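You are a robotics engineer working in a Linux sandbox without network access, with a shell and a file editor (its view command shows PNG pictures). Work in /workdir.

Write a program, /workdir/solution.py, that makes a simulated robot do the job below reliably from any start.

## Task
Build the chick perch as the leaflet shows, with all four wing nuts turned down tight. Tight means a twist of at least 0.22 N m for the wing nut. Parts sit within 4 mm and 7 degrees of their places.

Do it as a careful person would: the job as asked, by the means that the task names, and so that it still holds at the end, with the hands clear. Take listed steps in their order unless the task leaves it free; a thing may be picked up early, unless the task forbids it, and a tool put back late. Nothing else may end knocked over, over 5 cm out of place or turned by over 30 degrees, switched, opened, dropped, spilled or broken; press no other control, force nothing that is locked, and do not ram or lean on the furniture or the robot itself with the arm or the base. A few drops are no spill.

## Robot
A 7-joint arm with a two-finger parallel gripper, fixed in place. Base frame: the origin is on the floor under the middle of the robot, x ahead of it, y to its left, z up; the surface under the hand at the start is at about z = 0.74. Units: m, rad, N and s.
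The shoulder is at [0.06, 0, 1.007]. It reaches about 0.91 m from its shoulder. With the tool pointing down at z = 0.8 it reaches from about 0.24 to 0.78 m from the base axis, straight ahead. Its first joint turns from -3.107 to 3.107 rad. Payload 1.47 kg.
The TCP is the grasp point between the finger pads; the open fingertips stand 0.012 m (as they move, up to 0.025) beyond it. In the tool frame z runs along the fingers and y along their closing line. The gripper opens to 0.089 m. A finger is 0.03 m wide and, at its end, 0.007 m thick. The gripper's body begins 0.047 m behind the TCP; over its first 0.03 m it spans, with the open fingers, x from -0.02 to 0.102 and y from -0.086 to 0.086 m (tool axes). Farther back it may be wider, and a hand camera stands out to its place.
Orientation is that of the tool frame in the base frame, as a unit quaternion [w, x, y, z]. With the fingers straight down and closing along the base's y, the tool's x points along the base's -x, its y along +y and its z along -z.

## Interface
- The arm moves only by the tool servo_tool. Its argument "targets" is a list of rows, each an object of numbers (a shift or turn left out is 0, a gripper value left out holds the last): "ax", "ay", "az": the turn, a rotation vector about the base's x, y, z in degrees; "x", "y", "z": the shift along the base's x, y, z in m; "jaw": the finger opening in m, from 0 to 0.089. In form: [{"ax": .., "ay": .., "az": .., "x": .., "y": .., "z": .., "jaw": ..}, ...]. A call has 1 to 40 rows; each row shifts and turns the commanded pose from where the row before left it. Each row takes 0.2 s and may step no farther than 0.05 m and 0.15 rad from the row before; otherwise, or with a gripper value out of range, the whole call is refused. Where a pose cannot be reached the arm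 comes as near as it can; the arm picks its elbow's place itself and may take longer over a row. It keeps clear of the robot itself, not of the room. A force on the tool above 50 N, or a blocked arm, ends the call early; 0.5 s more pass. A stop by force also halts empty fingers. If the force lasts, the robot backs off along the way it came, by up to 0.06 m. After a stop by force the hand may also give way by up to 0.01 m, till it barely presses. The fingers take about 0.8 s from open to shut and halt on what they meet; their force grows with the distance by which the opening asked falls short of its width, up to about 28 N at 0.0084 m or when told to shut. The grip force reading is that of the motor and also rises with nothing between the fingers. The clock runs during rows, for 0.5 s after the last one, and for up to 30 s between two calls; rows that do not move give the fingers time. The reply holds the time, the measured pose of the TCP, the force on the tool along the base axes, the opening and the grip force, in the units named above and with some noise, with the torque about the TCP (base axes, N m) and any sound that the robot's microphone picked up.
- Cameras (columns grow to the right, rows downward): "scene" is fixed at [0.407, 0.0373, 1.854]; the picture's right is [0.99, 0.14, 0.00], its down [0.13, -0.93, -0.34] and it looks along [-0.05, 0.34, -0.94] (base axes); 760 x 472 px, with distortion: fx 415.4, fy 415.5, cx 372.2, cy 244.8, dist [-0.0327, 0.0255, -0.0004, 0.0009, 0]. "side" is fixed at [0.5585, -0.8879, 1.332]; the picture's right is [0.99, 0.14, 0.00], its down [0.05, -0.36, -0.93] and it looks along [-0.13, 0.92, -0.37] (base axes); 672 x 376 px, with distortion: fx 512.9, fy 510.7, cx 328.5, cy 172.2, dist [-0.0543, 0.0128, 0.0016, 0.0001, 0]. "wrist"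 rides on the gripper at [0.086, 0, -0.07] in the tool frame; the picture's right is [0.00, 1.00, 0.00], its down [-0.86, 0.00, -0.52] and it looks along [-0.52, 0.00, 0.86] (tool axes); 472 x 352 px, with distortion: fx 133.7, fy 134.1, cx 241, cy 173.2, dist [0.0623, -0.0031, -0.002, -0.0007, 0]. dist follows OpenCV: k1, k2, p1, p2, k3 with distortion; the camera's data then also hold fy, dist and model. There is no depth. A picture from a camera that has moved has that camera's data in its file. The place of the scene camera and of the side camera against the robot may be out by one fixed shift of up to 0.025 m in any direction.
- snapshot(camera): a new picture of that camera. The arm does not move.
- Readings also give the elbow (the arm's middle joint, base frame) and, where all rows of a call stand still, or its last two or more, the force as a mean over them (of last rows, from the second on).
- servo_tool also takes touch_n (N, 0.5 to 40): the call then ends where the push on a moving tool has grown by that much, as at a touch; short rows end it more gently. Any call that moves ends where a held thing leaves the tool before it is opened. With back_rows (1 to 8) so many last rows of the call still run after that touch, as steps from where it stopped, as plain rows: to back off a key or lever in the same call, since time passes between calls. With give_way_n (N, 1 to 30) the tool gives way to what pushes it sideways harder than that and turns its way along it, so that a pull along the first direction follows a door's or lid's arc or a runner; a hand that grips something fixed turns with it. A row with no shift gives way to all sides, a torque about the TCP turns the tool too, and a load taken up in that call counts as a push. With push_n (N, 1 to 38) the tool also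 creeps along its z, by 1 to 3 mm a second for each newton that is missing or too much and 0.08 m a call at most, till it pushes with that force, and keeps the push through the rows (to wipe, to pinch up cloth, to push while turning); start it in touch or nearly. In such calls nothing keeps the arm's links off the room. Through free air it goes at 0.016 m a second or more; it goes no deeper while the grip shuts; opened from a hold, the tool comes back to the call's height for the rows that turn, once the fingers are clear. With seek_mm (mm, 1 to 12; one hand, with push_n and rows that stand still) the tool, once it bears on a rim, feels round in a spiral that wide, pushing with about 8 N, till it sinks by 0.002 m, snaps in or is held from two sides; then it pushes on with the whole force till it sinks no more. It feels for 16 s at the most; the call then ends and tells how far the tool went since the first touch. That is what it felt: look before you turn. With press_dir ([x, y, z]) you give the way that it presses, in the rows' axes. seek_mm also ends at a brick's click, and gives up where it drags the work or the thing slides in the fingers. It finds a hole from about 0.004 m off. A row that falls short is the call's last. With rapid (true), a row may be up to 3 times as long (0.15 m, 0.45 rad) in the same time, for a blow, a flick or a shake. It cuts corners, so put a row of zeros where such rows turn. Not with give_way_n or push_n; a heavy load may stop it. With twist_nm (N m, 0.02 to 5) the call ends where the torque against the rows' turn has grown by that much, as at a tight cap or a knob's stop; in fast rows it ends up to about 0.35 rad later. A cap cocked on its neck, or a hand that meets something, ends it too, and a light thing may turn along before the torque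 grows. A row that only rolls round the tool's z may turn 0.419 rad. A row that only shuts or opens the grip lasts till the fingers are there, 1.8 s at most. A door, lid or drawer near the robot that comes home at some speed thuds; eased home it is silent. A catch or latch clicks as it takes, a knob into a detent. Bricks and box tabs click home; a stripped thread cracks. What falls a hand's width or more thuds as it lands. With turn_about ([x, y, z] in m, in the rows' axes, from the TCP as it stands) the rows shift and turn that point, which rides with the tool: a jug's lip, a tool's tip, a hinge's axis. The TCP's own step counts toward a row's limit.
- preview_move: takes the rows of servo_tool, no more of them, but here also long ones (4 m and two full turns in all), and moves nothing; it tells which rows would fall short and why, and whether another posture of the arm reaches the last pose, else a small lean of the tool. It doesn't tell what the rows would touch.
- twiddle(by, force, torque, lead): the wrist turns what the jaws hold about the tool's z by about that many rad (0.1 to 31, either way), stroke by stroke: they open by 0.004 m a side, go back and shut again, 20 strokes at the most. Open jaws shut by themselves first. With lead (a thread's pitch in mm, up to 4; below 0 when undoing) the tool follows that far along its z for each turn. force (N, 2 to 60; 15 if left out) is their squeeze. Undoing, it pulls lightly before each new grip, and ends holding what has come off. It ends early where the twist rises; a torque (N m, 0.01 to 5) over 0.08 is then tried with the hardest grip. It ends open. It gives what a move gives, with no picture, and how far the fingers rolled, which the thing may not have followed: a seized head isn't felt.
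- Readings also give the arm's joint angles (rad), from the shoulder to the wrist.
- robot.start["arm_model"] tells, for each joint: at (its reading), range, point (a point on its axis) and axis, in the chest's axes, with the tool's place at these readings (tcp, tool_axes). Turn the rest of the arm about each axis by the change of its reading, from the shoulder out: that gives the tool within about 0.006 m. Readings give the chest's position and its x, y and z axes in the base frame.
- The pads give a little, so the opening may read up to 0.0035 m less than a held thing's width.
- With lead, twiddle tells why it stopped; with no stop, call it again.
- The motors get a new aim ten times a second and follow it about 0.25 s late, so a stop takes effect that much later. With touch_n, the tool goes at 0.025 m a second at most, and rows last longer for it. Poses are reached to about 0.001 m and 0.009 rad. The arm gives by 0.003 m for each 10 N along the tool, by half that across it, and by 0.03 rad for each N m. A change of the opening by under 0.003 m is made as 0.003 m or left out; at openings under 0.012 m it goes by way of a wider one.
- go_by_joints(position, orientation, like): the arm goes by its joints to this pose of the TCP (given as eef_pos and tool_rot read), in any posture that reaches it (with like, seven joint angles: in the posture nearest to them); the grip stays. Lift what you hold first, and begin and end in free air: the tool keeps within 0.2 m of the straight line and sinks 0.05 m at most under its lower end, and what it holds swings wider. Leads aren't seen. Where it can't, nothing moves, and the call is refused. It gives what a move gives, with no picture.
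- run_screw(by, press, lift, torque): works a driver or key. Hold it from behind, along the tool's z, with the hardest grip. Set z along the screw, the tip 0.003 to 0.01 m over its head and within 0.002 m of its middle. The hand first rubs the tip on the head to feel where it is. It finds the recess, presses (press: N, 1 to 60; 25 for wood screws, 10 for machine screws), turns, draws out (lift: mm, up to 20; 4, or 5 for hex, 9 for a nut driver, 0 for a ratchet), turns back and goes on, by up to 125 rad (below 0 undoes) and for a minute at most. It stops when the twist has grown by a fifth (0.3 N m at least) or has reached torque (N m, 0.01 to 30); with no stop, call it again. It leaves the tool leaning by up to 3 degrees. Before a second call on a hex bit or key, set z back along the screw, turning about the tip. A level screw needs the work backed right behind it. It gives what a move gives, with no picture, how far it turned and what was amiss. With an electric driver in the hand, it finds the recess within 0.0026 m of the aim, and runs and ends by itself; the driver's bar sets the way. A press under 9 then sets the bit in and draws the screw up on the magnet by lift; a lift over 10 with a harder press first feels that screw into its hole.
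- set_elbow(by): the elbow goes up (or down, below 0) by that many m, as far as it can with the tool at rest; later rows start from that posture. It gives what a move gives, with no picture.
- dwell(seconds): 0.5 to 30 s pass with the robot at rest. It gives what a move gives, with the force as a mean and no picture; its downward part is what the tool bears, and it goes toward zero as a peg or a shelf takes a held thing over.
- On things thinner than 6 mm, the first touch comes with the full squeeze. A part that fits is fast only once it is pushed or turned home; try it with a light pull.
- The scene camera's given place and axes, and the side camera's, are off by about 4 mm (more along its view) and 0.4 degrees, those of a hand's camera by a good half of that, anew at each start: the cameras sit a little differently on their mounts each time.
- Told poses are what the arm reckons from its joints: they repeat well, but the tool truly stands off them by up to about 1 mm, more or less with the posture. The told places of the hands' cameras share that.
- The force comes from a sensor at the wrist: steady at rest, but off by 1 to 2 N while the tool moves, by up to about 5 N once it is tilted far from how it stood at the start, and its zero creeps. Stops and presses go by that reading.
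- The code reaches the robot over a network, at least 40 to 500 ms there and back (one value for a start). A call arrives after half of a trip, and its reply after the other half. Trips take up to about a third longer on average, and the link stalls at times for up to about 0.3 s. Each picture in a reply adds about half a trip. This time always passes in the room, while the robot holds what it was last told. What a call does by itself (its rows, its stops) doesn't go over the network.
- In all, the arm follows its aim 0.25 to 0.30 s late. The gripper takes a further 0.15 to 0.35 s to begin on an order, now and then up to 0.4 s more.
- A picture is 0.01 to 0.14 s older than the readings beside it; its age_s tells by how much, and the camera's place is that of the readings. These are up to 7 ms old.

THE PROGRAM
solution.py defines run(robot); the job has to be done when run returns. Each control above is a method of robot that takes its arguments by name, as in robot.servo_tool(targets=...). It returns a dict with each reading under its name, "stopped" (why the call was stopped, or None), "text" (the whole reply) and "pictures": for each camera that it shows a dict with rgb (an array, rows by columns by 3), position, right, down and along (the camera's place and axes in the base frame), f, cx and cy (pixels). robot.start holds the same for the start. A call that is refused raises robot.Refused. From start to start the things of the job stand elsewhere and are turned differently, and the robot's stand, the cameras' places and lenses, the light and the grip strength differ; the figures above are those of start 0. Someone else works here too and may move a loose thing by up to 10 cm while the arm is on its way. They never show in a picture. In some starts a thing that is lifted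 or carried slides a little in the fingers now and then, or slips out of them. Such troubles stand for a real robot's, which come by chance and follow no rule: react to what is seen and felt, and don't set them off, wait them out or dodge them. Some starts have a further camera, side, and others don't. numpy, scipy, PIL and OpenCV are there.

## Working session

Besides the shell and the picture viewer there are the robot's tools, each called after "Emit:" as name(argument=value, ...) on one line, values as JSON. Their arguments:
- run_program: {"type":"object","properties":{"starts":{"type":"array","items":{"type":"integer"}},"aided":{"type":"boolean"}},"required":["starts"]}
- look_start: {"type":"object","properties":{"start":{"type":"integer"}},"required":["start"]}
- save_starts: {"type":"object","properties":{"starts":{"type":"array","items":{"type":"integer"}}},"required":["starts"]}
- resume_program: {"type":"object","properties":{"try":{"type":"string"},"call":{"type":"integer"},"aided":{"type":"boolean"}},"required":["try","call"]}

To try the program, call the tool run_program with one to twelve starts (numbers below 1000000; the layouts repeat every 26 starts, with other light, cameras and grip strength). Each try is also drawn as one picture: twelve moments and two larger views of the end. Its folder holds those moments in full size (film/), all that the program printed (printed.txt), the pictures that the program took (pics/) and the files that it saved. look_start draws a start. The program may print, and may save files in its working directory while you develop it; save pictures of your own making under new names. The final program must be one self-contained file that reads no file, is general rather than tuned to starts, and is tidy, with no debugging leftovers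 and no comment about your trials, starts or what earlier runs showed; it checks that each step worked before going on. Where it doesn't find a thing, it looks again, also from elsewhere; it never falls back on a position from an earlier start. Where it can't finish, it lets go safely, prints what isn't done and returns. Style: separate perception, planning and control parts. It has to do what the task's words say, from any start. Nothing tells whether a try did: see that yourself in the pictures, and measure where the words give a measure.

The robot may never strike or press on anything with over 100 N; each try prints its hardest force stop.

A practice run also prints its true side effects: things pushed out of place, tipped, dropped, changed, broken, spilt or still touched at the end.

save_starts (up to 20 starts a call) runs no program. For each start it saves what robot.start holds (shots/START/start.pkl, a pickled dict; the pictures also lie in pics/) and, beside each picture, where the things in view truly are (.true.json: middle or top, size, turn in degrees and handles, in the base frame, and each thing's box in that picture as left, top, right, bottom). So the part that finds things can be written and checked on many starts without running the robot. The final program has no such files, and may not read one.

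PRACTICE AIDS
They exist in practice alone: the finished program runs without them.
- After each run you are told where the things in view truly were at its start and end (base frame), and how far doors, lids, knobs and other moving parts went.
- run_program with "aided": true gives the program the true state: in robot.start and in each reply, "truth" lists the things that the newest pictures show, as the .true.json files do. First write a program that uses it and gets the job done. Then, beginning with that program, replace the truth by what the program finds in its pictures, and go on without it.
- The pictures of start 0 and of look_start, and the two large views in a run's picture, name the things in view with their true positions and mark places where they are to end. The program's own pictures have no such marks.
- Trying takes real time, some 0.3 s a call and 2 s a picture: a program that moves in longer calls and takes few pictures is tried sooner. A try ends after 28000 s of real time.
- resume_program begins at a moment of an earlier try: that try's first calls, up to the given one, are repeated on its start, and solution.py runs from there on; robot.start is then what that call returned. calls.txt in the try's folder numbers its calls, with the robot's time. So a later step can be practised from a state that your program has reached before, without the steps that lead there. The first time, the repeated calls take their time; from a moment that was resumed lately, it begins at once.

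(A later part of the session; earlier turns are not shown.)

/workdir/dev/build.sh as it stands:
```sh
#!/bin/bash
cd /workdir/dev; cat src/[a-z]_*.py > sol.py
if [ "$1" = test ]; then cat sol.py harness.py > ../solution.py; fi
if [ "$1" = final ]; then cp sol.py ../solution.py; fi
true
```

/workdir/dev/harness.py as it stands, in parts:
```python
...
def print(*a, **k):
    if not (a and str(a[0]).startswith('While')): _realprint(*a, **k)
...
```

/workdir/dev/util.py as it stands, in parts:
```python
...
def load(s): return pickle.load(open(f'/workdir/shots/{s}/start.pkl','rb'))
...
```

```bash
cd /workdir/dev; cat src/f_control.py src/g_job.py
```

```text
# ======================================================================================
# Control
# ======================================================================================

SLACK = np.repeat([0.0006, 0.33 * DEG], 3)      # the arm stands at most this far from its commanded pose
STILL = np.zeros(6)
HIGH = 1.09                             # a height of the tool that is clear of everything


class Setback(Exception):
    """A step did not work out this time."""


class Slip(Setback):
    """What was held has left the fingers."""


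class BaseMoved(Setback):
    """The base is no longer where it was seen."""


class Arm:
    """The arm, its gripper and its camera. tool is the measured pose and aim the commanded one."""

    def __init__(self, robot):
        self.robot = robot
        self.mount = np.eye(4)
        self.note(robot.start)

    def call(self, control, **arguments):
        try:
            return getattr(self.robot, control)(**arguments)
        except self.robot.Refused as refusal:
            raise Setback(f"the robot refused a move ({refusal})") from refusal

    def note(self, reply, aim=None):
        w, x, y, z = reply["tool_rot"]
        self.tool = shift(*reply["eef_pos"])
        self.tool[:3, :3] = Rotation.from_quat([x, y, z, w]).as_matrix()
        self.aim = self.tool if aim is None else stepped(self.tool, step_between(self.tool, aim).clip(-SLACK, SLACK))
        self.gap = reply["finger_gap"]
        self.force = np.array(reply.get("mean force", reply["contact_force"]))
        self.torque = np.array(reply["wrist_torque"])
        self.joints = np.array(reply["joint angles"])
        self.stopped = bool(reply["stopped"])

    @property
    def height(self):
        return self.tool[2, 3]

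    def send(self, rows, **options):
        """Runs rows, each a step or an opening of the fingers; False if something stopped them."""
        for first in range(0, len(rows), 40):
            targets, aim = [], self.aim
            for row in rows[first:first + 40]:
                if np.ndim(row):
                    targets.append(dict(zip(("x", "y", "z", "ax", "ay", "az"), np.r_[row[:3], row[3:] / DEG].tolist())))
                    aim = stepped(aim, row)
                else:
                    targets.append({"jaw": float(min(row, WIDE_OPEN))})
            self.note(self.call("servo_tool", targets=targets, **options), aim)
            if self.stopped:
                return False
        return True

    def follow(self, *legs):
        """Goes through lists of poses, with a pause at the end of each."""
        rows, last = [], self.aim
        for poses in legs:
            for goal in poses:
                for pose in line(last, goal):
                    rows.append(step_between(last, pose))
                    last = pose
            rows += [STILL] * 2
        return self.send(rows)

    def settle(self, goal):
        """Closes what small gap is left to a goal."""
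        for _ in range(2):
            step = step_between(self.aim, goal)
            if (abs(step) > SLACK / 3).any():
                self.send([*pieces(step, 0.015, 0.06), STILL])

    def feel(self, way, touch, pace=0.002):
        """Moves straight along way until the push has grown by touch; False if it did."""
        return self.send(pieces(np.r_[way, 0, 0, 0], pace), touch_n=touch)

    def feel_to(self, goal, touch, pace=0.002):
        return self.feel(place_of(goal) - place_of(self.aim), touch, pace)

    def lower_to(self, height, touch, pace=0.002):
        return self.feel(min(height - self.aim[2, 3], 0) * UP, touch, pace)

    def rolling(self, angle, pace=0.4):
        """The rows that roll a downward tool, anticlockwise from above."""
        return pieces(np.r_[0, 0, 0, angle * UP], swing=pace)

    def unwind(self):
        """Rises as far as it can, and goes on into the posture that has the elbow up and the wrist unrolled."""
        if not self.send(pieces(np.r_[max(0.0, HIGH - self.height) * UP, 0, 0, 0], 0.03)):
            raise Setback("the arm has met something")
        bearing = azimuth(place_of(self.tool))
        goal = from_polar([0.4, bearing, HIGH, 0, 0, 0])
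        x, y, z, w = Rotation.from_matrix(goal[:3, :3]).as_quat().tolist()
        with suppress(Setback):
            self.note(self.call("go_by_joints", position=place_of(goal).tolist(), orientation=[w, x, y, z],
                                like=[float(bearing), -0.2, 0, 1.9, 0, 1.4, 0]))

    def raise_elbow(self):
        """Brings an elbow that has drifted sideways back over the arm."""
        if abs(self.joints[2]) > 0.5:
            with suppress(Setback):
                self.note(self.call("set_elbow", by=0.1), self.aim)

    def look(self):
        return View(self.call("snapshot", camera="wrist")["pictures"]["wrist"], self.tool, self.gap, self.mount)


# ======================================================================================
# The job
# ======================================================================================

SURE, LIKELY = 0.33, 0.15               # scores of a search that end a hunt at once, and that will do at its end
BASE_MATCH = 0.45


class Worker:
    """Finds, fetches and carries parts; what it holds rides on the tool at self.grip."""

    def __init__(self, robot):
        self.arm, self.scene = Arm(robot), Scene()
        self.held, self.grip, self.width = None, None, None
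        self.survey_heights = cycle((0.26, 0.32, 0.23))

    # ---------------------------------------------------------------- moving

    def outline(self):
        """Points on the hand and on what it holds, in the tool frame."""
        hand = hand_skin(round(self.arm.gap, 3))
        return np.vstack([hand, apply(self.grip, self.held.shape.skin)]) if self.held else hand

    def obstacles(self):
        return self.scene.without(self.held)

    def go(self, goal, roughly=False):
        """Takes the tool to a pose by a clear way; roughly means that as near as the arm gets will do."""
        arm = self.arm
        for attempt in range(3):
            if attempt == 2 and not roughly:            # the arm's posture may be what holds it back
                arm.unwind()
            by = route(self.scene, arm.aim, goal) if self.held and self.held.shape not in RAILS else ()
            free = arm.follow(*travel(arm.aim, goal, self.outline(), self.obstacles(), bool(self.held), by))
            self.check_hold()
            if not free or norm(arm.force) > 7:
                raise Setback("the arm has met something")
            arm.raise_elbow()
            if (abs(step_between(arm.tool, goal)) < 6 * SLACK).all():
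                return
        if not roughly:
            raise Setback("the arm does not get to its goal")

    def open_to(self, opening):
        """Sets the empty fingers, after rising to where they have room for it."""
        arm = self.arm
        if abs(opening - arm.gap) > 0.003:
            sweep = np.vstack([hand_skin(round(gap, 3)) for gap in np.linspace(arm.gap, opening, 3)])
            tool = clear_above(arm.aim, sweep, self.obstacles())
            if tool[2, 3] > arm.aim[2, 3] + 0.005:
                arm.follow([tool])
            arm.send([opening])

    def withdraw(self):
        self.go(within_reach([0.38, azimuth(place_of(self.arm.tool)), HIGH, 0, 0, 0]))

    def check_hold(self):
        """Raises a setback if what was held has left the fingers, or has turned over in them."""
        arm, thing = self.arm, self.held
        if thing is None:
            return
        thing.pose = arm.tool @ self.grip
        if arm.gap < self.width - 0.004:
            arm.send([STILL] * 3)
        if arm.gap < 0.002:
            self.held = None
            thing.pose = standing(*thing.place[:2], yaw_of(thing.pose), min(thing.place[2], TABLE + thing.shape.radius))
            thing.lose()
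            raise Slip(f"the {thing.shape.name} slipped out of the fingers")
        if abs(arm.gap - self.width) > 0.004:
            self.width, thing.astray = arm.gap, True
            raise Setback(f"the {thing.shape.name} has shifted in the fingers")

    # ---------------------------------------------------------------- looking

    def look_from(self, eye):
        """A view from as near to eye as the camera gets."""
        if not self.held:
            self.open_to(WIDE_OPEN)
            if abs(self.arm.joints[2]) > 0.8:           # the upper arm has wound itself round
                self.withdraw()
                self.arm.unwind()
        tool = viewpoint(eye, self.outline(), self.obstacles())
        if tool is not None:
            self.go(tool, roughly=True)
        return self.arm.look()

    def look_about(self, point, size):
        """Views of the table round a point, from above and from four sides, for a thing of some size."""
        bearings = azimuth(point) + np.arange(4) * np.pi / 2
        eyes = point[:2] + np.vstack([np.zeros(2), (0.1 + 0.3 * size) * np.c_[np.cos(bearings), np.sin(bearings)]])
        tops = [thing.top for thing in self.scene.built if norm((thing.place - point)[:2]) < thing.shape.radius + 0.05]
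        return [self.look_from(np.r_[eye, max([TABLE + 0.19 + 0.4 * size, *np.add(tops, 0.09)])]) for eye in eyes]

    def look_round(self, radius=0.42):
        """Views of the whole table from high above."""
        bearings = np.arange(-40, 111, 30) * DEG
        views = []
        for bearing in bearings[::1 if azimuth(place_of(self.arm.tool)) < bearings.mean() else -1]:
            self.go(from_polar([radius, bearing, HIGH, 0, 0, -30 * DEG]), roughly=True)
            views.append(self.arm.look())
        return views

    def survey(self):
        """Finds the table, the base and all the parts, and learns the camera's true mount from the base."""
        arm = self.arm
        arm.unwind()
        self.open_to(WIDE_OPEN)
        views = []
        for radius in (0.42, 0.5, 0.35):
            views += self.look_round(radius)
            scene = Scene.from_overview(views)
            if scene.complete:
                break
        if scene.base is None:
            raise Setback("the base is not to be seen")
        self.scene, close = scene, []
        for roll, tilt in ((-140, 0), (-70, 0), (0, 25), (70, 0), (140, 0)):
            self.go(hand_down(scene.base.place + 0.2 * UP, azimuth(scene.base.place) + roll * DEG, tilt * DEG))
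            close.append(arm.look())
        close += [self.look_from(eye) for eye in survey_eyes(scene, next(self.survey_heights))]
        pose, score = fit(BASE, scene.base.pose, close, [], (0.01, 0.01, 0.001, 0, 0, 0.05), (5, 4, 3, 2, 1.5, 1.5),
                          calibrate=True)
        if score < BASE_MATCH:
            raise Setback("the base is not where it seemed to be")
        scene.move_base(pose)
        arm.mount = inv(close[0].told) @ close[0].camera
        for view in views:
            view.camera = view.told @ arm.mount
        if not scene.find_holder(views + close):
            raise Setback("the cup and the mirror are not to be seen")
        scene.take_stock(views + close)
        for peg in scene.loose(PEG):
            if not peg.lost and scene.touches(peg):     # it may be leaning
                self.look_again(peg)

    def hunt(self, thing, points):
        """Searches for a lost thing round one point after another."""
        best = Sighting(None, 0.0)
        for point in points:
            for _ in range(2):
                found = self.scene.search(thing, self.look_about(point, thing.shape.radius), point)
                point, before = apply(found.pose, thing.shape.middle), point
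                if found.score < 0.1 or norm((point - before)[:2]) < 0.05:
                    break
            best = best_of([best, found])
            if best.score > SURE:
                break
        if best.score < LIKELY:
            raise Setback(f"the {thing.shape.name} is not to be seen")
        thing.pose, thing.lost = best.pose, False

    def look_again(self, thing):
        """Searches round the place of a thing that is in doubt; if it does not show there, it stays lost."""
        thing.lose()
        with suppress(Setback):
            self.hunt(thing, [thing.middle])

    def locate(self, thing):
        """Checks from close by where a loose thing and its neighbours are, hunting for any that is gone."""
        scene = self.scene
        for _ in range(3):
            if thing.lost:
                self.hunt(thing, hunting_grounds(scene, thing.middle))
            view = self.look_from(np.r_[thing.middle[:2], thing.top + 0.115 + 0.9 * thing.shape.radius])
            scene.check(thing, view)
            for other in scene.gone_from(view):
                self.look_again(other)
            if not thing.lost:
                return view
        raise Setback(f"the {thing.shape.name} is not where it seemed to be")

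    def sight_base(self, views, about):
        """Brings the base's pose up to date, most exactly round a point."""
        scene = self.scene
        attempt = partial(fit, BASE, scene.base.pose, views, scene.known(scene.base), pivot=shift(*about))
        found = attempt((0.002, 0.002, 0.0006, 0, 0, 0.012))
        if found.score < 0.7:
            found = best_of([found, attempt((0.01, 0.01, 0.0006, 0, 0, 0.05), (12, 8, 5, 3, 2, 1.5))])
        if found.score < BASE_MATCH:
            raise BaseMoved("the base has moved")
        scene.move_base(found.pose)

    def sight_held(self, view, slide=0.003):
        """Brings the held thing's pose in the hand up to date."""
        self.check_hold()
        self.held.pose = refined_in_hand(self.held.shape, self.held.pose, view, self.scene.known(self.held), slide)
        self.grip = inv(view.tool) @ self.held.pose

    # ---------------------------------------------------------------- taking and letting go

    def take(self, thing, grasp, view):
        """Picks a thing up by a grasp that was planned from a view."""
        arm, others = self.arm, self.scene.known(thing)
        way, lowest = way_out(grasp.tool), apply(grasp.tool, hand_skin(grasp.opening))[:, 2].min()
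        way *= (thing.top + (0.024 if thing.astray else 0.008) - lowest) / way[2]
        self.open_to(grasp.opening)
        self.go(within_reach(to_polar(shift(*way) @ grasp.tool)))
        views, before = [view, arm.look()], thing.pose
        thing.pose = refined(thing.shape, before, views, others).pose
        if not shows(thing, views[-1], others):
            thing.pose = before
            thing.lose()
            raise Setback(f"the {thing.shape.name} is no longer where it was")
        goal = thing.pose @ inv(before) @ grasp.tool
        arm.settle(shift(*way * (arm.aim[2, 3] - goal[2, 3]) / way[2]) @ goal)
        if trouble := self.clasp(thing, grasp, goal):
            thing.shunned.append(grasp.tool)
            thing.lost = thing.astray
            arm.send([grasp.opening])
            arm.feel(way, 8, 0.005)
            raise Setback(trouble)

    def clasp(self, thing, grasp, goal):
        """Brings the open fingers to their goal, shuts them and lifts; gives what went wrong, or None."""
        arm, name = self.arm, thing.shape.name
        if not any(arm.feel_to(goal, 4, 0.003) for _ in range(2)) and arm.height > goal[2, 3] + 0.002:
            return f"the hand met something on its way to the {name}"
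        arm.send([0.0])
        if not max(0.002, grasp.width - 0.005) < arm.gap < grasp.width + 0.003:
            return f"the fingers did not close well on the {name}"
        miss = apply(inv(arm.tool), place_of(goal))         # the pads make up for it only along their closing line
        self.held, self.width, self.grip = thing, arm.gap, shift(miss[0], 0, miss[2]) @ grasp.grip
        for _ in range(2):
            lifted = arm.feel_to(shift(z=0.025) @ goal, 8, 0.005)
            self.check_hold()
            if lifted:
                return None
        self.held = None
        return f"the {name} is stuck"

    def let_go(self):
        """Opens the fingers a little and draws them off the thing."""
        arm, thing = self.arm, self.held
        thing.pose, self.held = arm.tool @ self.grip, None
        arm.send([arm.gap + 2 * SPARES[1] + 0.001])
        rise = thing.top + 0.012 - apply(arm.tool, self.outline())[:, 2].min()
        arm.feel(np.clip(rise, 0.005, 0.06) * way_out(arm.tool), 5, 0.005)

    def hover(self, pose, point=(0, 0, 0), lift=0.0):
        """Lifts the held thing a little and sets it over a pose, most exactly at a point of it."""
        arm = self.arm
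        tool = pose @ inv(self.grip)
        tool[2, 3] = arm.aim[2, 3] + lift
        if lift:
            arm.follow([shift(z=lift) @ arm.aim], [tool])
        arm.settle(tool)
        lever = apply(self.grip, point)
        arm.settle(shift(*((tool - arm.tool)[:2, :3] @ lever)) @ tool)

    def set_down(self):
        """Leaves the held thing on a free part of the table, as upright as the grip allows."""
        arm, thing = self.arm, self.held
        for poses in resting_poses(thing.shape, free_spot(self.scene, thing)):
            seat = seating(self.grip, self.width, [shift(z=0.002) @ pose for pose in poses], self.scene.known(thing))
            if seat is not None:
                break
        else:
            raise Setback(f"there is no room to set the {thing.shape.name} down")
        seat = shift(z=-0.002) @ seat
        self.go(shift(z=0.02) @ seat @ inv(self.grip))
        self.sight_held(arm.look())
        self.hover(seat)
        arm.lower_to((seat @ inv(self.grip))[2, 3] - 0.008, 2, 0.0015)
        self.check_hold()
        self.let_go()
        thing.pose = plainest(thing.shape, seat)
        if lean_of(seat) < RIGHTING * DEG:
            thing.pose = standing(*thing.middle[:2], yaw_of(seat))
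        thing.shunned.clear()

    def drag_out(self, thing):
        """Slides a thing that the fingers cannot get round into the open."""
        arm, plan = self.arm, drag(self.scene, thing)
        thing.shunned.clear()
        if plan is None:
            thing.lose()
            raise Setback(f"the {thing.shape.name} cannot be got at")
        tool, way, pressing = plan
        self.open_to(0.0)
        self.go(way_in(tool)[0])
        if arm.feel_to(way_in(tool)[-1], 4, 0.004):
            touched = not arm.lower_to(tool[2, 3] - 0.005 * pressing, 2, 0.0015)
            if touched:
                arm.send([np.r_[(-1 if pressing else 2) * GRID * UP, 0, 0, 0]])
            arm.feel(way, 10, 0.004)
        for pose in way_in(arm.aim)[::-3]:
            arm.feel_to(pose, 8, 0.005)
        thing.pose = shift(*way) @ thing.pose
        thing.lose()

    def fetch(self, shape, seats, rise):
        """Picks up the handiest loose part of a kind; one that has fallen or is hard to get at is first put right."""
        scene = self.scene

        def effort(thing):
            grasp = direct_grasp(thing, seats, scene.known(thing), rise)
            return (10 if grasp is None else grasp.cost) - 30 * thing.astray + 7 * thing.tries

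        thing = min(scene.loose(shape), key=effort)
        thing.tries += 1
        for _ in range(5):
            view = self.locate(thing)
            if grasp := direct_grasp(thing, seats, scene.known(thing), rise):
                return self.take(thing, grasp, view)
            if grasp := rough_grasp(thing, free_spot(scene, thing), scene.known(thing)):
                self.take(thing, grasp, view)
                self.set_down()
            else:
                self.drag_out(thing)
        raise Setback(f"the {shape.name} cannot be taken squarely")

    def recover(self, setback):
        """Gets clear of the work after a setback, and leaves what is held in a safe place."""
        arm = self.arm
        with suppress(Setback):
            arm.feel(0.04 * UP, 6, 0.004)
            self.check_hold()
            if self.held:
                self.set_down()
        if thing := self.held:
            with suppress(Setback):
                arm.lower_to(TABLE, 3, 0.004)
                self.let_go()
            thing.lose()
        with suppress(Setback):
            self.withdraw()
            arm.unwind()
            if isinstance(setback, BaseMoved):
                self.scene.find_base(self.look_round())
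```

```bash
cd /workdir/dev; cat src/h_steps.py; cat harness.py
```

```text
ATTEMPTS = 8
LEEWAY = 0.02                                           # the arm must be able to hold a part so far over its mouth
TIGHT_TWIST = 0.4                                       # N m; well over what the task calls tight
CLEAR_OF_WINGS, ROUND_THE_HUB = 0.048, 0.021            # openings of the fingers about a wing nut
WING_LAG = 33 * DEG                                     # how far pads round the hub turn before they meet the wings
FIRST_ROLL, THREADING = 150 * DEG, 230 * DEG            # the wrist's roll when a nut meets its bolt, and its first turn


class Builder(Worker):
    """Carries out the leaflet's steps. A seat is the pose of a part that is built in, and its mouth is how much
    higher the part is when it just clears what it goes onto."""

    # ---------------------------------------------------------------- what all steps share

    def build_in(self, shape, owner, seat, twists, mouth, insert, early=0.0):
        """Fetches a part and has insert bring it to its seat on the owner; the hand goes no lower than early over it.

        insert lets go of the part and tells whether it was felt to go home.
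        """
        seats, rise = spun(shift(z=early) @ seat, twists), mouth - early + LEEWAY
        if not self.held:
            self.fetch(shape, [owner.pose @ seat for seat in seats], rise)
        thing = self.held
        chosen = seating(self.grip, self.width, [owner.pose @ seat for seat in seats], self.obstacles(), rise)
        if chosen is None:
            raise Setback(f"the {shape.name} cannot be brought to its place")
        seat = shift(z=-early) @ inv(owner.pose) @ chosen
        try:
            self.present(owner, seat, mouth)
            felt = insert(owner.pose @ seat)
        except Slip:
            if norm((thing.place - place_of(owner.pose @ seat))[:2]) > 0.02:
                raise
            felt = False
        self.confirm(thing, owner.pose @ seat, mouth, felt)
        return thing

    def present(self, owner, seat, mouth):
        """Holds the part just over its mouth, and measures both on the way there."""
        arm, scene = self.arm, self.scene
        views = []
        for rise, back in ((0.035, 0.05), (0.007, 0.0)):
            tool = shift(z=mouth + rise) @ owner.pose @ seat @ inv(self.grip)
            if back:
                self.go(clear_above(shift(*-back * tool[:2, 0]) @ tool, self.outline(), self.obstacles()))
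            else:                       # gently, as the part may have slid down in the fingers
                self.go(shift(z=LEEWAY - rise) @ tool)
                arm.lower_to(tool[2, 3], 3, 0.004)
            views.append(arm.look())
            self.sight_held(views[-1])
            if self.held.shape in RAILS and lacks_hole(self.held.pose, views[-1]):
                self.held.lose()
                raise Setback("the rail's hole is not where it seemed to be")
            self.sight_base(views, apply(owner.pose, place_of(seat)))
            if owner is not scene.base:
                spread, pivot = (0.002, 0.001, 0.0003, 0, 0, 0.005), owner.pose @ shift(*place_of(seat))
                owner.pose = fit(owner.shape, owner.pose, views, scene.known(owner), spread, (3, 2, 1.5), pivot).pose

    def work_in(self, seat, touch, near=0.004, pace=0.002, review=None, wall=np.inf):
        """Lowers the held part to its seat, and feels round for the way on wherever it is held up.

        review, if given, is called at each such touch. A sideways push of wall tells that the part is in
        after all, and only seems held up because it has slid down in the fingers.
        """
        arm = self.arm
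        aim, least, lift, unloaded = seat, np.inf, 0.0, arm.force
        while True:
            floor = (seat @ inv(self.grip))[2, 3]
            self.hover(aim, lift=lift)
            enclosed = lift and norm((arm.force - unloaded)[:2]) > wall
            arm.lower_to(floor - 0.003, touch, pace)
            if near < arm.height - floor < least - GRID:
                arm.lower_to(floor - 0.003, touch + 2, pace / 2)
            self.check_hold()
            left = arm.height - floor
            if left <= near or enclosed:
                return
            if left < least - GRID:
                least, aims = left, probes(aim)
            aim, lift = next(aims, None), 0.003
            if aim is None:
                raise Setback(f"the {self.held.shape.name} does not go in")
            if review:
                review()

    def confirm(self, thing, seat, mouth, felt):
        """Looks whether a part that is out of the hand sits at its seat, and if so counts it as built in."""
        scene, name = self.scene, thing.shape.name
        views = [self.arm.look()]
        pose, score = scene.over_seat(thing, seat, 0.0, views)
        if not (felt and score > 0.5 and norm(place_of(pose) - place_of(seat)) < 0.003):
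            thing.pose = shift(z=mouth) @ seat
            aside = place_of(seat) - apply(scene.base.pose, [-0.02, 0, place_of(seat)[2] - TABLE])
            views.append(self.look_from(apply(seat, thing.shape.middle) + 0.08 * aside / norm(aside) + 0.14 * UP))
            pose, score = scene.over_seat(thing, seat, mouth, views, doubt=0.1 * felt)
        thing.pose, thing.loose, thing.lost = pose, True, False
        if score < (0.25 if felt else 0.4):
            thing.lose()
            raise Setback(f"the {name} is not at its place")
        if norm(place_of(pose) - place_of(seat)) > 0.004:
            thing.astray = True
            raise Setback(f"the {name} has not gone home")
        thing.pose, thing.loose = shift(z=seat[2, 3] - pose[2, 3]) @ pose, False

    # ---------------------------------------------------------------- ways to put a part in; each lets go of it

    def slide_on(self, seat, touch, early=0.0, near=0.004, pace=0.002):
        self.work_in(shift(z=early) @ seat, touch, near, pace, wall=2.5)
        self.let_go()
        return True

    def sight_tip(self, top, aside):
        """Measures a peg that has missed its hole: the touch tells its height, and a look from aside its lean."""
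        arm, sunk = self.arm, top - self.held.place[2]
        if sunk < 0.004:
            self.grip = inv(arm.tool) @ shift(z=sunk) @ self.held.pose
            arm.follow([shift(z=0.004) @ arm.aim], [shift(*aside + 0.004 * UP) @ arm.aim])
            self.sight_held(arm.look(), slide=0.0002)

    def push_peg(self, seat, side):
        """Works the peg into the rail and on into the runner, and pushes it home with the fingertips."""
        arm = self.arm
        review = partial(self.sight_tip, seat[2, 3] + PEG_HEAD, -0.02 * side * self.scene.base.pose[:3, 1])
        self.work_in(shift(z=PEG_HEAD - 0.011) @ seat, 2.5, pace=0.0008, review=review)
        runner_hole = apply(self.scene.base.pose, [NOTCH_X, side * HOLE_Y, 0])
        self.work_in(standing(*runner_hole[:2], yaw_of(seat), seat[2, 3] + 0.009), 5, 0.005)
        arm.send([np.r_[2 * GRID * UP, 0, 0, 0]])
        if arm.feel(0.005 * arm.tool[:3, 1], 2, 0.0005):
            raise Setback("no hole holds the peg from the side")
        self.let_go()
        press = hand_down(np.r_[runner_hole[:2], seat[2, 3] + PEG.height + fingertip(0.0)], yaw_of(arm.tool))
        arm.send([0.0, *pieces(step_between(arm.aim, shift(z=0.02) @ press), 0.01)])
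        for push in (14, 24):
            arm.lower_to(press[2, 3] - 0.006, push)
            if (proud := arm.height - press[2, 3]) < 0.003:
                break
        arm.send([*pieces(np.r_[0.02 * UP, 0, 0, 0], 0.01), 0.04])
        return abs(proud) < 0.003

    def hang_on_bolts(self, seat):
        """Lowers a rail, tipped a little, so that first one hole and then the other is felt onto its bolt."""
        arm = self.arm
        first = np.array([HOLE_Y * np.sign(self.grip[0, 0]), 0, 0])     # the hole on the camera's side
        pitch = turn(y=1.5 * DEG * np.sign(first[0]))
        aim, point, steps = seat @ pitch, first, iter(spiral(3))
        middle, floor, lift = aim, (seat @ inv(self.grip))[2, 3], 0.0
        unloaded = arm.torque
        while True:
            self.hover(aim, point, lift)
            arm.lower_to(floor + 0.01, 3)
            self.check_hold()
            if arm.height < floor + 0.013:
                return self.slide_on(aim @ inv(pitch), 5)
            if point is first:
                arm.send([np.r_[-GRID * UP, 0, 0, 0], STILL, STILL])
                if (arm.torque - unloaded) @ np.cross(seat[:3, :3] @ first, UP) < 0:
                    middle, point, steps = aim, -first, iter(spiral(3))
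            step, lift = next(steps, None), 0.003
            if step is None:
                raise Setback("the rail does not go over the bolts")
            along, across = (seat[:2, :2].T @ step) * GRID
            if point is first:
                aim = shift(*step * GRID) @ middle
            else:
                aim = middle @ shift(along) @ shift(*first) @ turn(z=-across / (2 * first[0])) @ shift(*-first)

    def thread_on(self, seat):
        """Turns the held nut onto its bolt until a light pull no longer lifts it."""
        arm = self.arm
        floor = (seat @ inv(self.grip))[2, 3]
        for step in [np.zeros(2), *spiral(1)]:
            self.hover(shift(*step * 1.5 * GRID) @ seat)
            arm.lower_to(floor - 0.006, 3)
            self.check_hold()
            arm.send(arm.rolling(-THREADING), push_n=4)
            height, gap = arm.height, arm.gap
            arm.feel(0.006 * UP, 7, 0.001)
            if arm.height < height + 0.0025 or arm.gap < gap - 0.0004:      # held down, or the hub's taper slides
                self.held = None
                arm.send([CLEAR_OF_WINGS])
                return True
            arm.send([np.r_[0.003 * UP, 0, 0, 0], *arm.rolling(THREADING)])
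        raise Setback("the wing nut does not take the thread")

    def run_down(self, foot):
        """Turns a started nut down to its foot's place and then tight; False if the twist never rises.

        On the way down the pads stand loose round the hub and only push the wings along.
        """
        arm = self.arm
        goal = hand_down(foot + (0.003 + fingertip(0.016)) * UP, azimuth(foot) + FIRST_ROLL - THREADING)
        self.open_to(CLEAR_OF_WINGS)
        if norm(step_between(arm.tool, goal)) > 0.05:
            self.go(shift(z=0.025) @ goal)
            arm.feel_to(goal, 6)
        arm.settle(goal)
        lag, tight = 0.0, False
        for _ in range(16):
            roll = to_polar(arm.aim)[3]
            back = lag + np.pi * (roll + lag + np.pi < ROLL_LIMIT)
            stroke, lag = FIRST_ROLL - THREADING - WING_LAG - roll - back, WING_LAG
            if not arm.send([CLEAR_OF_WINGS, *arm.rolling(back), STILL, ROUND_THE_HUB, *arm.rolling(stroke)],
                            twist_nm=0.15):
                arm.send([CLEAR_OF_WINGS, *arm.rolling(WING_LAG), STILL, 0.0])
                lag, tight = 0.0, not arm.send(arm.rolling(-60 * DEG, 2 * DEG), twist_nm=TIGHT_TWIST)
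                if tight:
                    break
        arm.send([CLEAR_OF_WINGS])
        arm.feel(0.03 * UP, 5, 0.005)
        return tight

    # ---------------------------------------------------------------- the leaflet's steps

    def lay_pale_rail(self):
        self.build_in(PALE_RAIL, self.scene.base, standing(NOTCH_X, 0, 90 * DEG, NOTCH_Z), ALONG, RUNNER_Z - NOTCH_Z,
                      partial(self.slide_on, touch=3, near=0.0015))

    def set_peg(self, side):
        rail = self.scene.built_at(PALE_RAIL, NOTCH_X, 0)
        hole = side * HOLE_Y * np.sign(rail.pose[:3, 0] @ self.scene.base.pose[:3, 1])
        self.build_in(PEG, rail, shift(hole, 0, RAIL_Z - PEG_HEAD), ALL_ROUND, PEG_HEAD,
                      partial(self.push_peg, side=side), early=0.007)

    def set_spacer(self, x, side, level):
        foot = RUNNER_Z + level * SPACER_Z
        mouth = BOLT_TOP[x] - foot
        early = max(0.0, mouth - 0.088)                 # a long bolt would meet the gripper's body
        self.build_in(SPACER, self.scene.base, shift(x, side * HOLE_Y, foot), ALL_ROUND, mouth,
                      partial(self.slide_on, touch=3, early=early, near=0.006), early)

    def hang_rail(self, x, level):
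        foot = RUNNER_Z + level * SPACER_Z
        self.build_in(STAINED_RAIL, self.scene.base, standing(x, 0, 90 * DEG, foot), ALONG, BOLT_TOP[x] - foot + 0.002,
                      self.hang_on_bolts)

    def screw_nut(self, x, side, level):
        base, bolt = self.scene.base, shift(x, side * HOLE_Y, BOLT_TOP[x])
        nut = self.scene.built_at(NUT, x, side * HOLE_Y)
        if nut is None:
            self.fetch(NUT, spun(base.pose @ bolt, ALL_ROUND), LEEWAY)
            twist = azimuth(place_of(base.pose @ bolt)) + FIRST_ROLL - yaw_of(base.pose @ inv(self.grip))
            nut = self.build_in(NUT, base, bolt, (twist / DEG,), 0.0, self.thread_on)
        foot = apply(base.pose, [x, side * HOLE_Y, RUNNER_Z + level * SPACER_Z + RAIL_Z])
        tight = self.run_down(foot)
        self.confirm(nut, shift(*foot), 0.007, tight)
        if not tight:
            raise Setback("the wing nut does not come tight")

    def plug(self, shape, x, level, twists):
        """The bolts keep a rail's socket midway between them."""
        seat = shift(x, 0, RUNNER_Z + level * SPACER_Z + RAIL_Z - STUB)
        self.build_in(shape, self.scene.base, seat, twists, STUB, partial(self.slide_on, touch=2.5, pace=0.001))

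    def steps(self):
        """The leaflet's steps in their order, as what each does and how."""
        sides = ((-1, "right"), (1, "left"))
        rows = ((FRONT_X, 1, "front"), (REAR_X, 2, "rear"))
        yield "find the kit", self.survey
        yield "lay the pale rail in the notches", self.lay_pale_rail
        for side, hand in sides:
            yield f"set the {hand} peg", partial(self.set_peg, side)
        for (x, level, name), (side, hand) in product(
                ((REAR_X, 0, "first rear"), (FRONT_X, 0, "front"), (REAR_X, 1, "second rear")), sides):
            yield f"put the {name} {hand} spacer on its bolt", partial(self.set_spacer, x, side, level)
        for x, level, name in rows:
            yield f"put the {name} stained rail on its bolts", partial(self.hang_rail, x, level)
        for (x, level, name), (side, hand) in product(rows, sides):
            yield f"turn the {name} {hand} wing nut down tight", partial(self.screw_nut, x, side, level)
        yield "put the cup in the front rail", partial(self.plug, CUP, FRONT_X, 1, ALONG + ACROSS)
        yield "put the mirror in the rear rail", partial(self.plug, MIRROR, REAR_X, 2, (-90,))

    def attempt(self, name, step):
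        """Tries a step several times, telling the operator of each setback; False if it never works."""
        for _ in range(ATTEMPTS):
            try:
                step()
                return True
            except Setback as setback:
                print(f"While trying to {name}, {setback}.")
                self.recover(setback)
        return False


def run(robot):
    builder = Builder(robot)
    steps = list(builder.steps())
    for index, (name, step) in enumerate(steps):
        if not builder.attempt(name, step):
            print("Stopped. Not done: " + "; ".join(undone for undone, _ in steps[index:]) + ".")
            break
    else:
        print("The chick perch is built.")
    with suppress(Setback):
        builder.withdraw()


# ---- test harness (not part of the program) ----
import pickle as _pk, time as _time, traceback as _tb
np.set_printoptions(precision=1, suppress=True, linewidth=200)
_log = open('log.txt', 'w'); _vf = open('views.pkl', 'wb'); _S = dict(n=0, calls=0, truth=[], b=None, clock=0)
_NAMES = {'spacer': 'round spacer', 'peg': 'wooden peg', 'cup': 'treat cup', 'mirror': 'small mirror'}
def L(*a): print(*a, file=_log, flush=True)
def _true(shape, pose):
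    c = apply(pose, [0, 0, shape.height / 2]); n = _NAMES.get(shape.name, shape.name)
    ts = [t for t in _S['truth'] if t['name'] == n]
    if not ts: return ''
    t = min(ts, key=lambda t: norm(np.array(t['centre']) - c)); e = (c - t['centre']) * 1e3
    if norm(e) > 60: return 'notruth'
    dy = (yaw_of(pose) / DEG - t['yaw'] + 90) % 180 - 90 if shape.period else 0
    return f"err{e} yaw{dy:.1f} tilt{t['tilt']}"
_realprint = print
def print(*a, **k):
    if not (a and str(a[0]).startswith('While')): _realprint(*a, **k)
CHAOS = {'cup': (1, 1), 'mirror': (1, 1), 'peg': (2, 1)}
_C = dict(rng=None, seen={}, plan=None)
def _chaos(robot, name, kw):
    b = _S['b']
    if not CHAOS or name != 'servo_tool' or not b or not b.held or len(kw) > 1 or len(kw['targets']) < 9: return None
    if _C['rng'] is None:
        _C['rng'] = np.random.default_rng(int(np.asarray(robot.start['pictures']['wrist']['rgb'], int).sum()))
        _C['plan'] = {k: set(_C['rng'].permutation(n)[:m]) for k, (n, m) in CHAOS.items()}
    nm = b.held.shape.name; seen = _C['seen'].setdefault(nm, [])
    if b.held in seen or _S.get('in') != 'present': return None
    seen.append(b.held)
    if len(seen) - 1 not in _C['plan'].get(nm, ()): return None
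    rows = kw['targets']; k = int(_C['rng'].integers(1, len(rows) - 4))
    L('!! CHAOS', nm, k, len(rows)); print('drop', nm)
    rows = [dict(r) for r in rows[:k + 3]]; rows[k]['jaw'] = min(0.089, b.arm.gap + 0.03)
    robot.servo_tool(targets=rows); r = dict(robot.servo_tool(targets=[{'jaw': 0.0}])); r['stopped'] = 'chaos'; _S['calls'] += 1
    return r
class _Proxy:
    def __init__(s, r): s.r = r; s.start = r.start; s.Refused = r.Refused
    def __getattr__(s, name):
        def call(**kw):
            r = _chaos(s.r, name, kw) or getattr(s.r, name)(**kw); _S['calls'] += 1
            if 'truth' in r and name == 'snapshot': _S['truth'] = r['truth']
            if 'eef_pos' in r:
                _S['clock'] = r['clock']
                rows = kw.get('targets', []); tot = np.array([sum(x.get(k, 0) for x in rows) for k in ('x', 'y', 'z', 'az')]) * [1e3, 1e3, 1e3, 1]
                L('      #%d' % _S['calls'], name[:5], len(rows), tot, [x['jaw'] for x in rows if 'jaw' in x] or '', {k: v for k, v in kw.items() if k != 'targets'} or '',
                  '->', np.array(r['eef_pos']) * 1e3, 'F', r.get('mean force', r['contact_force']), 'T', r['wrist_torque'], 'g', r['finger_gap'], 'q', np.round(np.array(r['joint angles'])[[0, 1, 2, 4, 6]] / DEG).astype(int),
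                  str(r['stopped'] or '')[:60], ' | '.join(l[:90] for l in r['text'].split('\n') if 'sound' in l or 'heard' in l or 'short' in l))
            if name == 'snapshot':
                p = dict(r['pictures']['wrist']); p['rgb'] = cv2.imencode('.png', p['rgb'])[1]; b = _S['b']
                _pk.dump(dict(pic=p, tool=b.arm.tool, gap=b.arm.gap, mount=b.arm.mount, truth=r.get('truth'), call=_S['calls'],
                              things=[(t.shape.name, t.pose, t.loose) for t in b.scene.things], held=b.held and (b.held.shape.name, b.grip)), _vf); _vf.flush()
                L('    view', _S['n'], '#%d' % _S['calls']); _S['n'] += 1
            return r
        return call
_fit = fit
def fit(shape, pose, views, things, spread, *a, **k):
    r = _fit(shape, pose, views, things, spread, *a, **k); piv = k.get('pivot'); piv = pose if piv is None else piv
    d = inv(piv) @ r.pose @ inv(pose) @ piv
    if not _S.get('quiet'): L('    fit', shape.name, len(views), 'score %.2f' % r.score, 'moved', place_of(d) * 1e3, turn_between(np.eye(4), d) / DEG, _true(shape, r.pose))
    return r
_sightings = Scene.sightings
def _s2(self, shape, *a, **k):
    r = _sightings(self, shape, *a, **k); L('    spot', shape.name, [round(float(x.score), 2) for x in r[:8]]); return r
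Scene.sightings = _s2
def _wrap(cls, name):
    f = getattr(cls, name)
    def g(self, *a, **k):
        L('  >', name, *[getattr(x, 'name', None) or getattr(getattr(x, 'shape', None), 'name', '') for x in a], 't=%.0f' % _S['clock'])
        _S['in'] = name
        try: return f(self, *a, **k)
        except Setback as e:
            if not getattr(e, 'told', 0): e.told = 1; L('!! SETBACK', e); print('#%d' % _S['calls'], str(e).replace('the ', '')[:44])
            raise
    setattr(cls, name, g)
for _n in ('take', 'let_go', 'set_down', 'locate', 'hunt', 'drag_out', 'fetch', 'present', 'work_in', 'confirm', 'thread_on', 'run_down', 'recover', 'survey', 'lay_pale_rail', 'set_peg', 'set_spacer', 'hang_rail', 'screw_nut', 'plug'):
    _wrap(Builder, _n)
_transfer = transfer
def transfer(*a, **k):
    g = _transfer(*a, **k)
    if g is not None: L('    grasp cost %.1f open %.0f lean %.0f' % (g.cost, g.opening * 1e3, np.arccos(min(1, -g.tool[2, 2])) / DEG))
    return g
def _quiet(cls, name, tag):
    f = getattr(cls, name)
    def g(self, thing, *a, **k):
        _S['quiet'] = 1; r = f(self, thing, *a, **k); _S['quiet'] = 0
        L('    ' + tag, thing.shape.name, 'score %.2f' % r.score, 'at', apply(r.pose, thing.shape.middle) * 1e3, 'lean %.0f' % (lean_of(r.pose) / DEG),
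          *(['off', (place_of(r.pose) - place_of(a[0])) * 1e3, len(a[2])] if tag == 'SEAT' else []), _true(thing.shape, r.pose))
        return r
    setattr(cls, name, g)
_quiet(Scene, 'over_seat', 'SEAT'); _quiet(Scene, 'search', 'SEARCH')
_gone = Scene.gone_from
def _g2(self, view):
    r = _gone(self, view)
    for t in r: L('!! GONE', t.shape.name, _true(t.shape, t.pose))
    return r
Scene.gone_from = _g2
_binit = Builder.__init__
def _b2(self, robot): _binit(self, robot); _S['b'] = self
Builder.__init__ = _b2
_run = run
def run(robot):
    t0 = _time.process_time()
    try: _run(_Proxy(robot))
    except Exception: L(_tb.format_exc()); print(_tb.format_exc()[-700:])
    print('cpu %.0f s, views %d, calls %d' % (_time.process_time() - t0, _S['n'], _S['calls']))
```

```bash
cd /workdir; python3 - <<'E'
import json,glob,collections
c=collections.Counter(); mx=collections.defaultdict(int)
for f in glob.glob('shots/*/pics/*scene*.true.json')+glob.glob('shots/*/*scene*.true.json'):
    d=json.load(open(f)); ts=d if isinstance(d,list) else d.get('things',d.get('truth'))
    k=collections.Counter(t['name'] for t in ts)
    for n,v in k.items(): c[n]+=1; mx[n]=max(mx[n],v)
print(c); print(dict(mx))
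E
cd dev; sed -i "s/^CHAOS = .*/CHAOS = {}/" harness.py; ./build.sh test; python3 -m pyflakes sol.py 2>&1 | head; cat src/d_scene.py
```

```text
Counter({'pale rail': 106, 'stained rail': 106, 'round spacer': 106, 'wooden peg': 106, 'treat cup': 106, 'small mirror': 106, 'wing nut': 106})
{'pale rail': 1, 'stained rail': 2, 'round spacer': 6, 'wooden peg': 2, 'treat cup': 1, 'small mirror': 1, 'wing nut': 3}
python3.13: No module named pyflakes


LEAST_SCORE = {BASE: 0.55, LEAFLET: 0.3, PALE_RAIL: 0.6, STAINED_RAIL: 0.4, SPACER: 0.45, PEG: 0.35, NUT: 0.12,
               CUP: 0.4, MIRROR: 0.3, HOLDER: 0.12}
CLOSE_SCORE = 0.3                       # the least for a part that stands upright and is seen from close by
KIT = {PALE_RAIL: 1, STAINED_RAIL: 2, MIRROR: 1, CUP: 1, SPACER: 6, PEG: 2, NUT: 4}


def cell_for(shape):
    """A map's cell that suits the size of a shape's features."""
    return {BASE: 0.005, LEAFLET: 0.007, NUT: 0.0015}.get(shape, 0.003 if shape in (*RAILS, HOLDER) else 0.002)


def feet_of(shape):
    """The heights at which a loose part may stand: on the table and, for some, in the holder."""
    return (TABLE, TABLE + SOCKET_Z) if shape in SOCKETS else (TABLE,)


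def is_upright(shape, pose):
    return max(lean_of(pose) * shape.height, abs(shape.skin[:, :2] @ pose[2, :2]).max()) < 0.002


def plainest(shape, pose):
    """Of the poses in which a thing looks the same, the one that is simplest to plan with."""
    pose = pose @ shift(*shape.middle)
    (x, y, z), away = place_of(pose), away_at(place_of(pose))
    if shape in (SPACER, *RAILS) and pose[:3, 2] @ (UP - 0.2 * away) < 0:
        pose = pose @ turn(x=np.pi)
    if is_upright(shape, pose):
        pose = standing(x, y, yaw_of(pose), z)
    elif shape.period == 0:
        level = np.cross(UP, pose[:3, 2] - 0.001 * away)
        pose = standing(x, y, np.arctan2(level[1], level[0]), z) @ turn(x=lean_of(pose))
    return pose @ shift(*-shape.middle)


def refitted(shape, pose, views, things, spread, **options):
    """A fit, after which a rail that lies flat is put right along itself."""
    pose, score = fit(shape, pose, views, things, spread, **options)
    return Sighting(slid(pose, views).pose if shape in RAILS and lean_of(pose) < 0.5 else pose, score)


def refined(shape, pose, views, things):
    """A sighting of a thing at rest, fitted to the views from a first guess."""
    twist = min(0.15, 0.004 / shape.radius)
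    if is_upright(shape, pose):
        return refitted(shape, pose, views, things, (0.004, 0.004, 0.0005, 0, 0, twist * (shape.period > 0)))
    return refitted(shape, pose, views, things, (0.003, 0.003, 0.0007, 0.03, 0.03, twist),
                    pivot=shift(*apply(pose, shape.middle)))


def refined_in_hand(shape, pose, view, things, slide):
    """The pose of a held thing, which may have slid so far down the pads or, if it is long, swung in them."""
    pads = view.tool @ shift(z=fingertip(view.gap) - 0.008)
    pads[:3, 2] = way_out(view.tool)
    pads[:3, 0] = np.cross(pads[:3, 1], pads[:3, 2])
    spread = {**dict.fromkeys(RAILS, (0.001, 0.0004, slide, 0.005, 0.03, 0.005)),
              PEG: (0.0005, 0.0002, slide, 0.04, 0.06, 0),
              MIRROR: (0.0005, 0.0002, slide, 0, 0.015, 0)}.get(shape, (0.0005, 0.0002, slide, 0, 0, 0))
    return refitted(shape, pose, [view], things, spread, reaches=(5, 3, 2, 1.5), pivot=pads).pose


class Scene:
    """What is known of the table and the things on it."""

    def __init__(self):
        self.things = [Thing(ROBOT_FOOT, standing(*SHOULDER[:2]))]
        self.table = None
        self.base = None

    @classmethod
    def from_overview(cls, views):
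        """The table, the base and the leaflet, as far as views from high above show them."""
        scene = cls()
        scene.trace_table(views)
        for shape in (BASE, LEAFLET):
            for pose, _ in scene.sightings(shape, views, scene.middle, 0.7, scene.things):
                scene.add(shape, pose)
        scene.base = next((thing for thing in scene.things if thing.shape is BASE), None)
        if scene.base:
            scene.fit_base(scene.base.pose, views)
        return scene

    @property
    def complete(self):
        return {BASE, LEAFLET} <= {thing.shape for thing in self.things}

    @property
    def built(self):
        return [thing for thing in self.things if thing.shape in KIT and not thing.loose]

    def add(self, shape, pose, loose=False):
        self.things.append(Thing(shape, pose, loose))
        return self.things[-1]

    def without(self, *left_out):
        return [thing for thing in self.things if thing not in left_out]

    def known(self, *left_out):
        return [thing for thing in self.without(*left_out) if not thing.lost]

    def loose(self, shape):
        return [thing for thing in self.things if thing.loose and thing.shape is shape]

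    def within_table(self, points):
        """How far points lie inside the table's outline."""
        frame, half = self.table
        return (half - abs(apply(inv(frame), points)[..., :2])).min(-1)

    @property
    def middle(self):
        return place_of(self.table[0])

    def trace_table(self, views):
        """The table is the least rectangle round the largest stretch of cloth, taken across what lies on it."""
        steps = np.arange(-1.1, 1.1, 0.008)
        cloth = ndimage.binary_opening(from_above(views, "cloth", TABLE, steps, steps)[0] > 0.5, iterations=2)
        labels, _ = ndimage.label(ndimage.binary_dilation(cloth, iterations=8))
        rows, columns = np.nonzero(cloth & (labels == np.argmax(np.bincount(labels.ravel(), cloth.ravel()))))
        points = np.stack([steps[columns], steps[rows]], 1)
        boxes = {yaw: np.percentile(points @ turn(z=yaw)[:2, :2], [0.4, 99.6], axis=0) for yaw in np.arange(90) * DEG}
        yaw = min(boxes, key=lambda yaw: np.ptp(boxes[yaw], axis=0).prod())
        self.table = turn(z=yaw) @ standing(*boxes[yaw].mean(0)), np.ptp(boxes[yaw], axis=0) / 2

    def move_base(self, pose):
        """Puts the base, with all that is built onto it, at a new pose."""
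        motion = pose @ inv(self.base.pose)
        for thing in [self.base, *self.built]:
            thing.pose = motion @ thing.pose

    def fit_base(self, guess, views):
        pose, score = fit(BASE, guess, views, [], (0.01, 0.01, 0, 0, 0, 0.05), (5, 4, 3, 2))
        if score > LEAST_MATCH:
            self.move_base(pose)

    def find_base(self, views):
        """Finds the base anew after it has been moved."""
        self.fit_base(spot(BASE, views, self.base.place, 0.15, cell=cell_for(BASE))[0].pose, views)

    def sightings(self, shape, views, middle, span, apart_from, foot=TABLE, most=1):
        """Poses of an upright shape that none of the given things accounts for, the likeliest first."""
        found, taken = [], list(apart_from)
        rough = (LEAFLET, ROBOT_FOOT) if shape is NUT else (LEAFLET, ROBOT_FOOT, HOLDER)
        covers = [thing for thing in taken if thing.shape not in rough]
        for pose, score in spot(shape, views, middle, span, covers, foot, cell_for(shape), most=60):
            core = apply(pose, [0, 0, 0.8 * shape.height])
            on_table = self.within_table(apply(pose, shape.core)).min() > -0.03
            if score > LEAST_SCORE[shape] and on_table and distances(core[None], taken)[0] > 0.002:
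                pose, match = refined(shape, pose, views, apart_from) if shape in KIT else (pose, 1)
                if match > LEAST_MATCH:
                    found.append(Sighting(pose, score * match))
                    taken.append(Thing(shape, pose))
            if len(found) > most + 2:
                break
        return sorted(found, key=lambda sighting: -sighting.score)[:most]

    def find_holder(self, views):
        """Finds the holder, which shows by the cup and the mirror in it and keeps both square; False if it does not."""
        guess, score = spot(HOLDER, views, self.middle, 0.7, self.things, cell=cell_for(HOLDER))[0]
        if score < LEAST_SCORE[HOLDER]:
            return False
        cup, mirror = (place_of(refined(shape, guess @ socket, views, self.things).pose)
                       for shape, socket in SOCKETS.items())
        guess = standing(*cup[:2], np.arctan2(mirror[0] - cup[0], cup[1] - mirror[1]))
        parts = [self.add(shape, guess @ socket, loose=True) for shape, socket in SOCKETS.items()]
        holder = self.add(HOLDER, fit(HOLDER, guess, views, self.things, (0.001, 0.001, 0, 0, 0, 0.03)).pose)
        for thing, place in zip(parts, (cup, mirror)):
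            thing.pose = standing(*place[:2], yaw_of(holder.pose), place[2])
        return True

    def take_stock(self, views):
        """Finds the parts of the kit that stand on the table; those that do not show count as lost."""
        for shape, count in KIT.items():
            if shape not in SOCKETS:
                for pose, _ in self.sightings(shape, views, self.middle, 0.7, self.things, most=count):
                    self.add(shape, pose, loose=True)
        for shape, count in KIT.items():
            for _ in range(count - len(self.loose(shape))):
                self.add(shape, standing(*self.middle[:2], z=TABLE - shape.height), loose=True).lose()

    def touches(self, thing):
        return distances(apply(thing.pose, thing.shape.skin), self.known(thing)).min() < 0.004

    def check(self, thing, view):
        """Brings a loose thing's pose up to date from a close view; if it is not there, it is lost."""
        shape, others = thing.shape, self.known(thing)
        if is_upright(shape, thing.pose):
            for pose, score in self.sightings(shape, [view], thing.place, 0.02, others, thing.place[2]):
                if score > CLOSE_SCORE:
                    twist = yaw_of(pose) - yaw_of(thing.pose)
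                    twist = (twist + shape.period / 2) % shape.period - shape.period / 2 if shape.period else 0.0
                    thing.pose = shift(*place_of(pose) - thing.place) @ thing.pose @ turn(z=twist)
                    return
        if thing.astray:
            thing.pose = refined(shape, thing.pose, [view], others).pose
        if not (thing.astray and shows(thing, view, others)):
            thing.lose()

    def gone_from(self, view):
        """The loose things near the camera at whose places a view shows nothing but the cloth."""
        gone = []
        for thing in self.known():
            if thing.loose and norm((thing.place - place_of(view.camera))[:2]) < 0.16:
                bare, seen = bare_share(thing, view, self.known(thing))
                if seen > 0.5 and bare > (0.92 if thing.shape in SHINY else 0.7):
                    gone.append(thing)
        return gone

    def search(self, thing, views, point, span=0.22):
        """The best sighting of a lost thing near a point, however it may lie."""
        shape, others = thing.shape, self.known(thing)
        clues = [Clues(view, others, self.within_table) for view in views]
        under_rails = [other for other in others if other.loose or other.shape is not STAINED_RAIL]
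        found = [search(shape, clues, things, point, span) for things in (others, under_rails)]
        for foot in feet_of(shape):
            for pose, _ in self.sightings(shape, views, point, span, others, foot):
                score = likeness(shape, pose[None, :3, :3], apply(pose, shape.middle)[None], clues)[0]
                found.append(Sighting(pose, 1.2 * score))
        pose, score = best_of(found)
        if shape in RAILS:
            pose = aligned(shape, pose, views, others)
        return Sighting(plainest(shape, refined(shape, plainest(shape, pose), views, others).pose), score)

    def built_at(self, shape, x, y):
        """The part of a kind that is built in at a place on the base, or None."""
        place = apply(self.base.pose, [x, y, 0])
        near = (thing for thing in self.built if norm((thing.place - place)[:2]) < 0.02)
        return next((thing for thing in near if thing.shape is shape), None)

    def over_seat(self, thing, seat, height, views, doubt=0.0):
        """The best sighting of a part at its seat or, if it scores more by doubt, up to some height over it."""
        twists = range(0, 180, 15) if thing.shape is NUT else (0,)
        spread = (0.0015, 0.0015, 0.002, 0, 0, 0.05)
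        sightings = (fit(thing.shape, shift(z=rise) @ pose, views, self.known(thing), spread)
                     for rise, pose in product(np.arange(0, height + 0.003, 0.005), spun(seat, twists)))
        return max(sightings, key=lambda found: found.score - doubt * (found.pose[2, 3] > seat[2, 3] + 0.0025))
```

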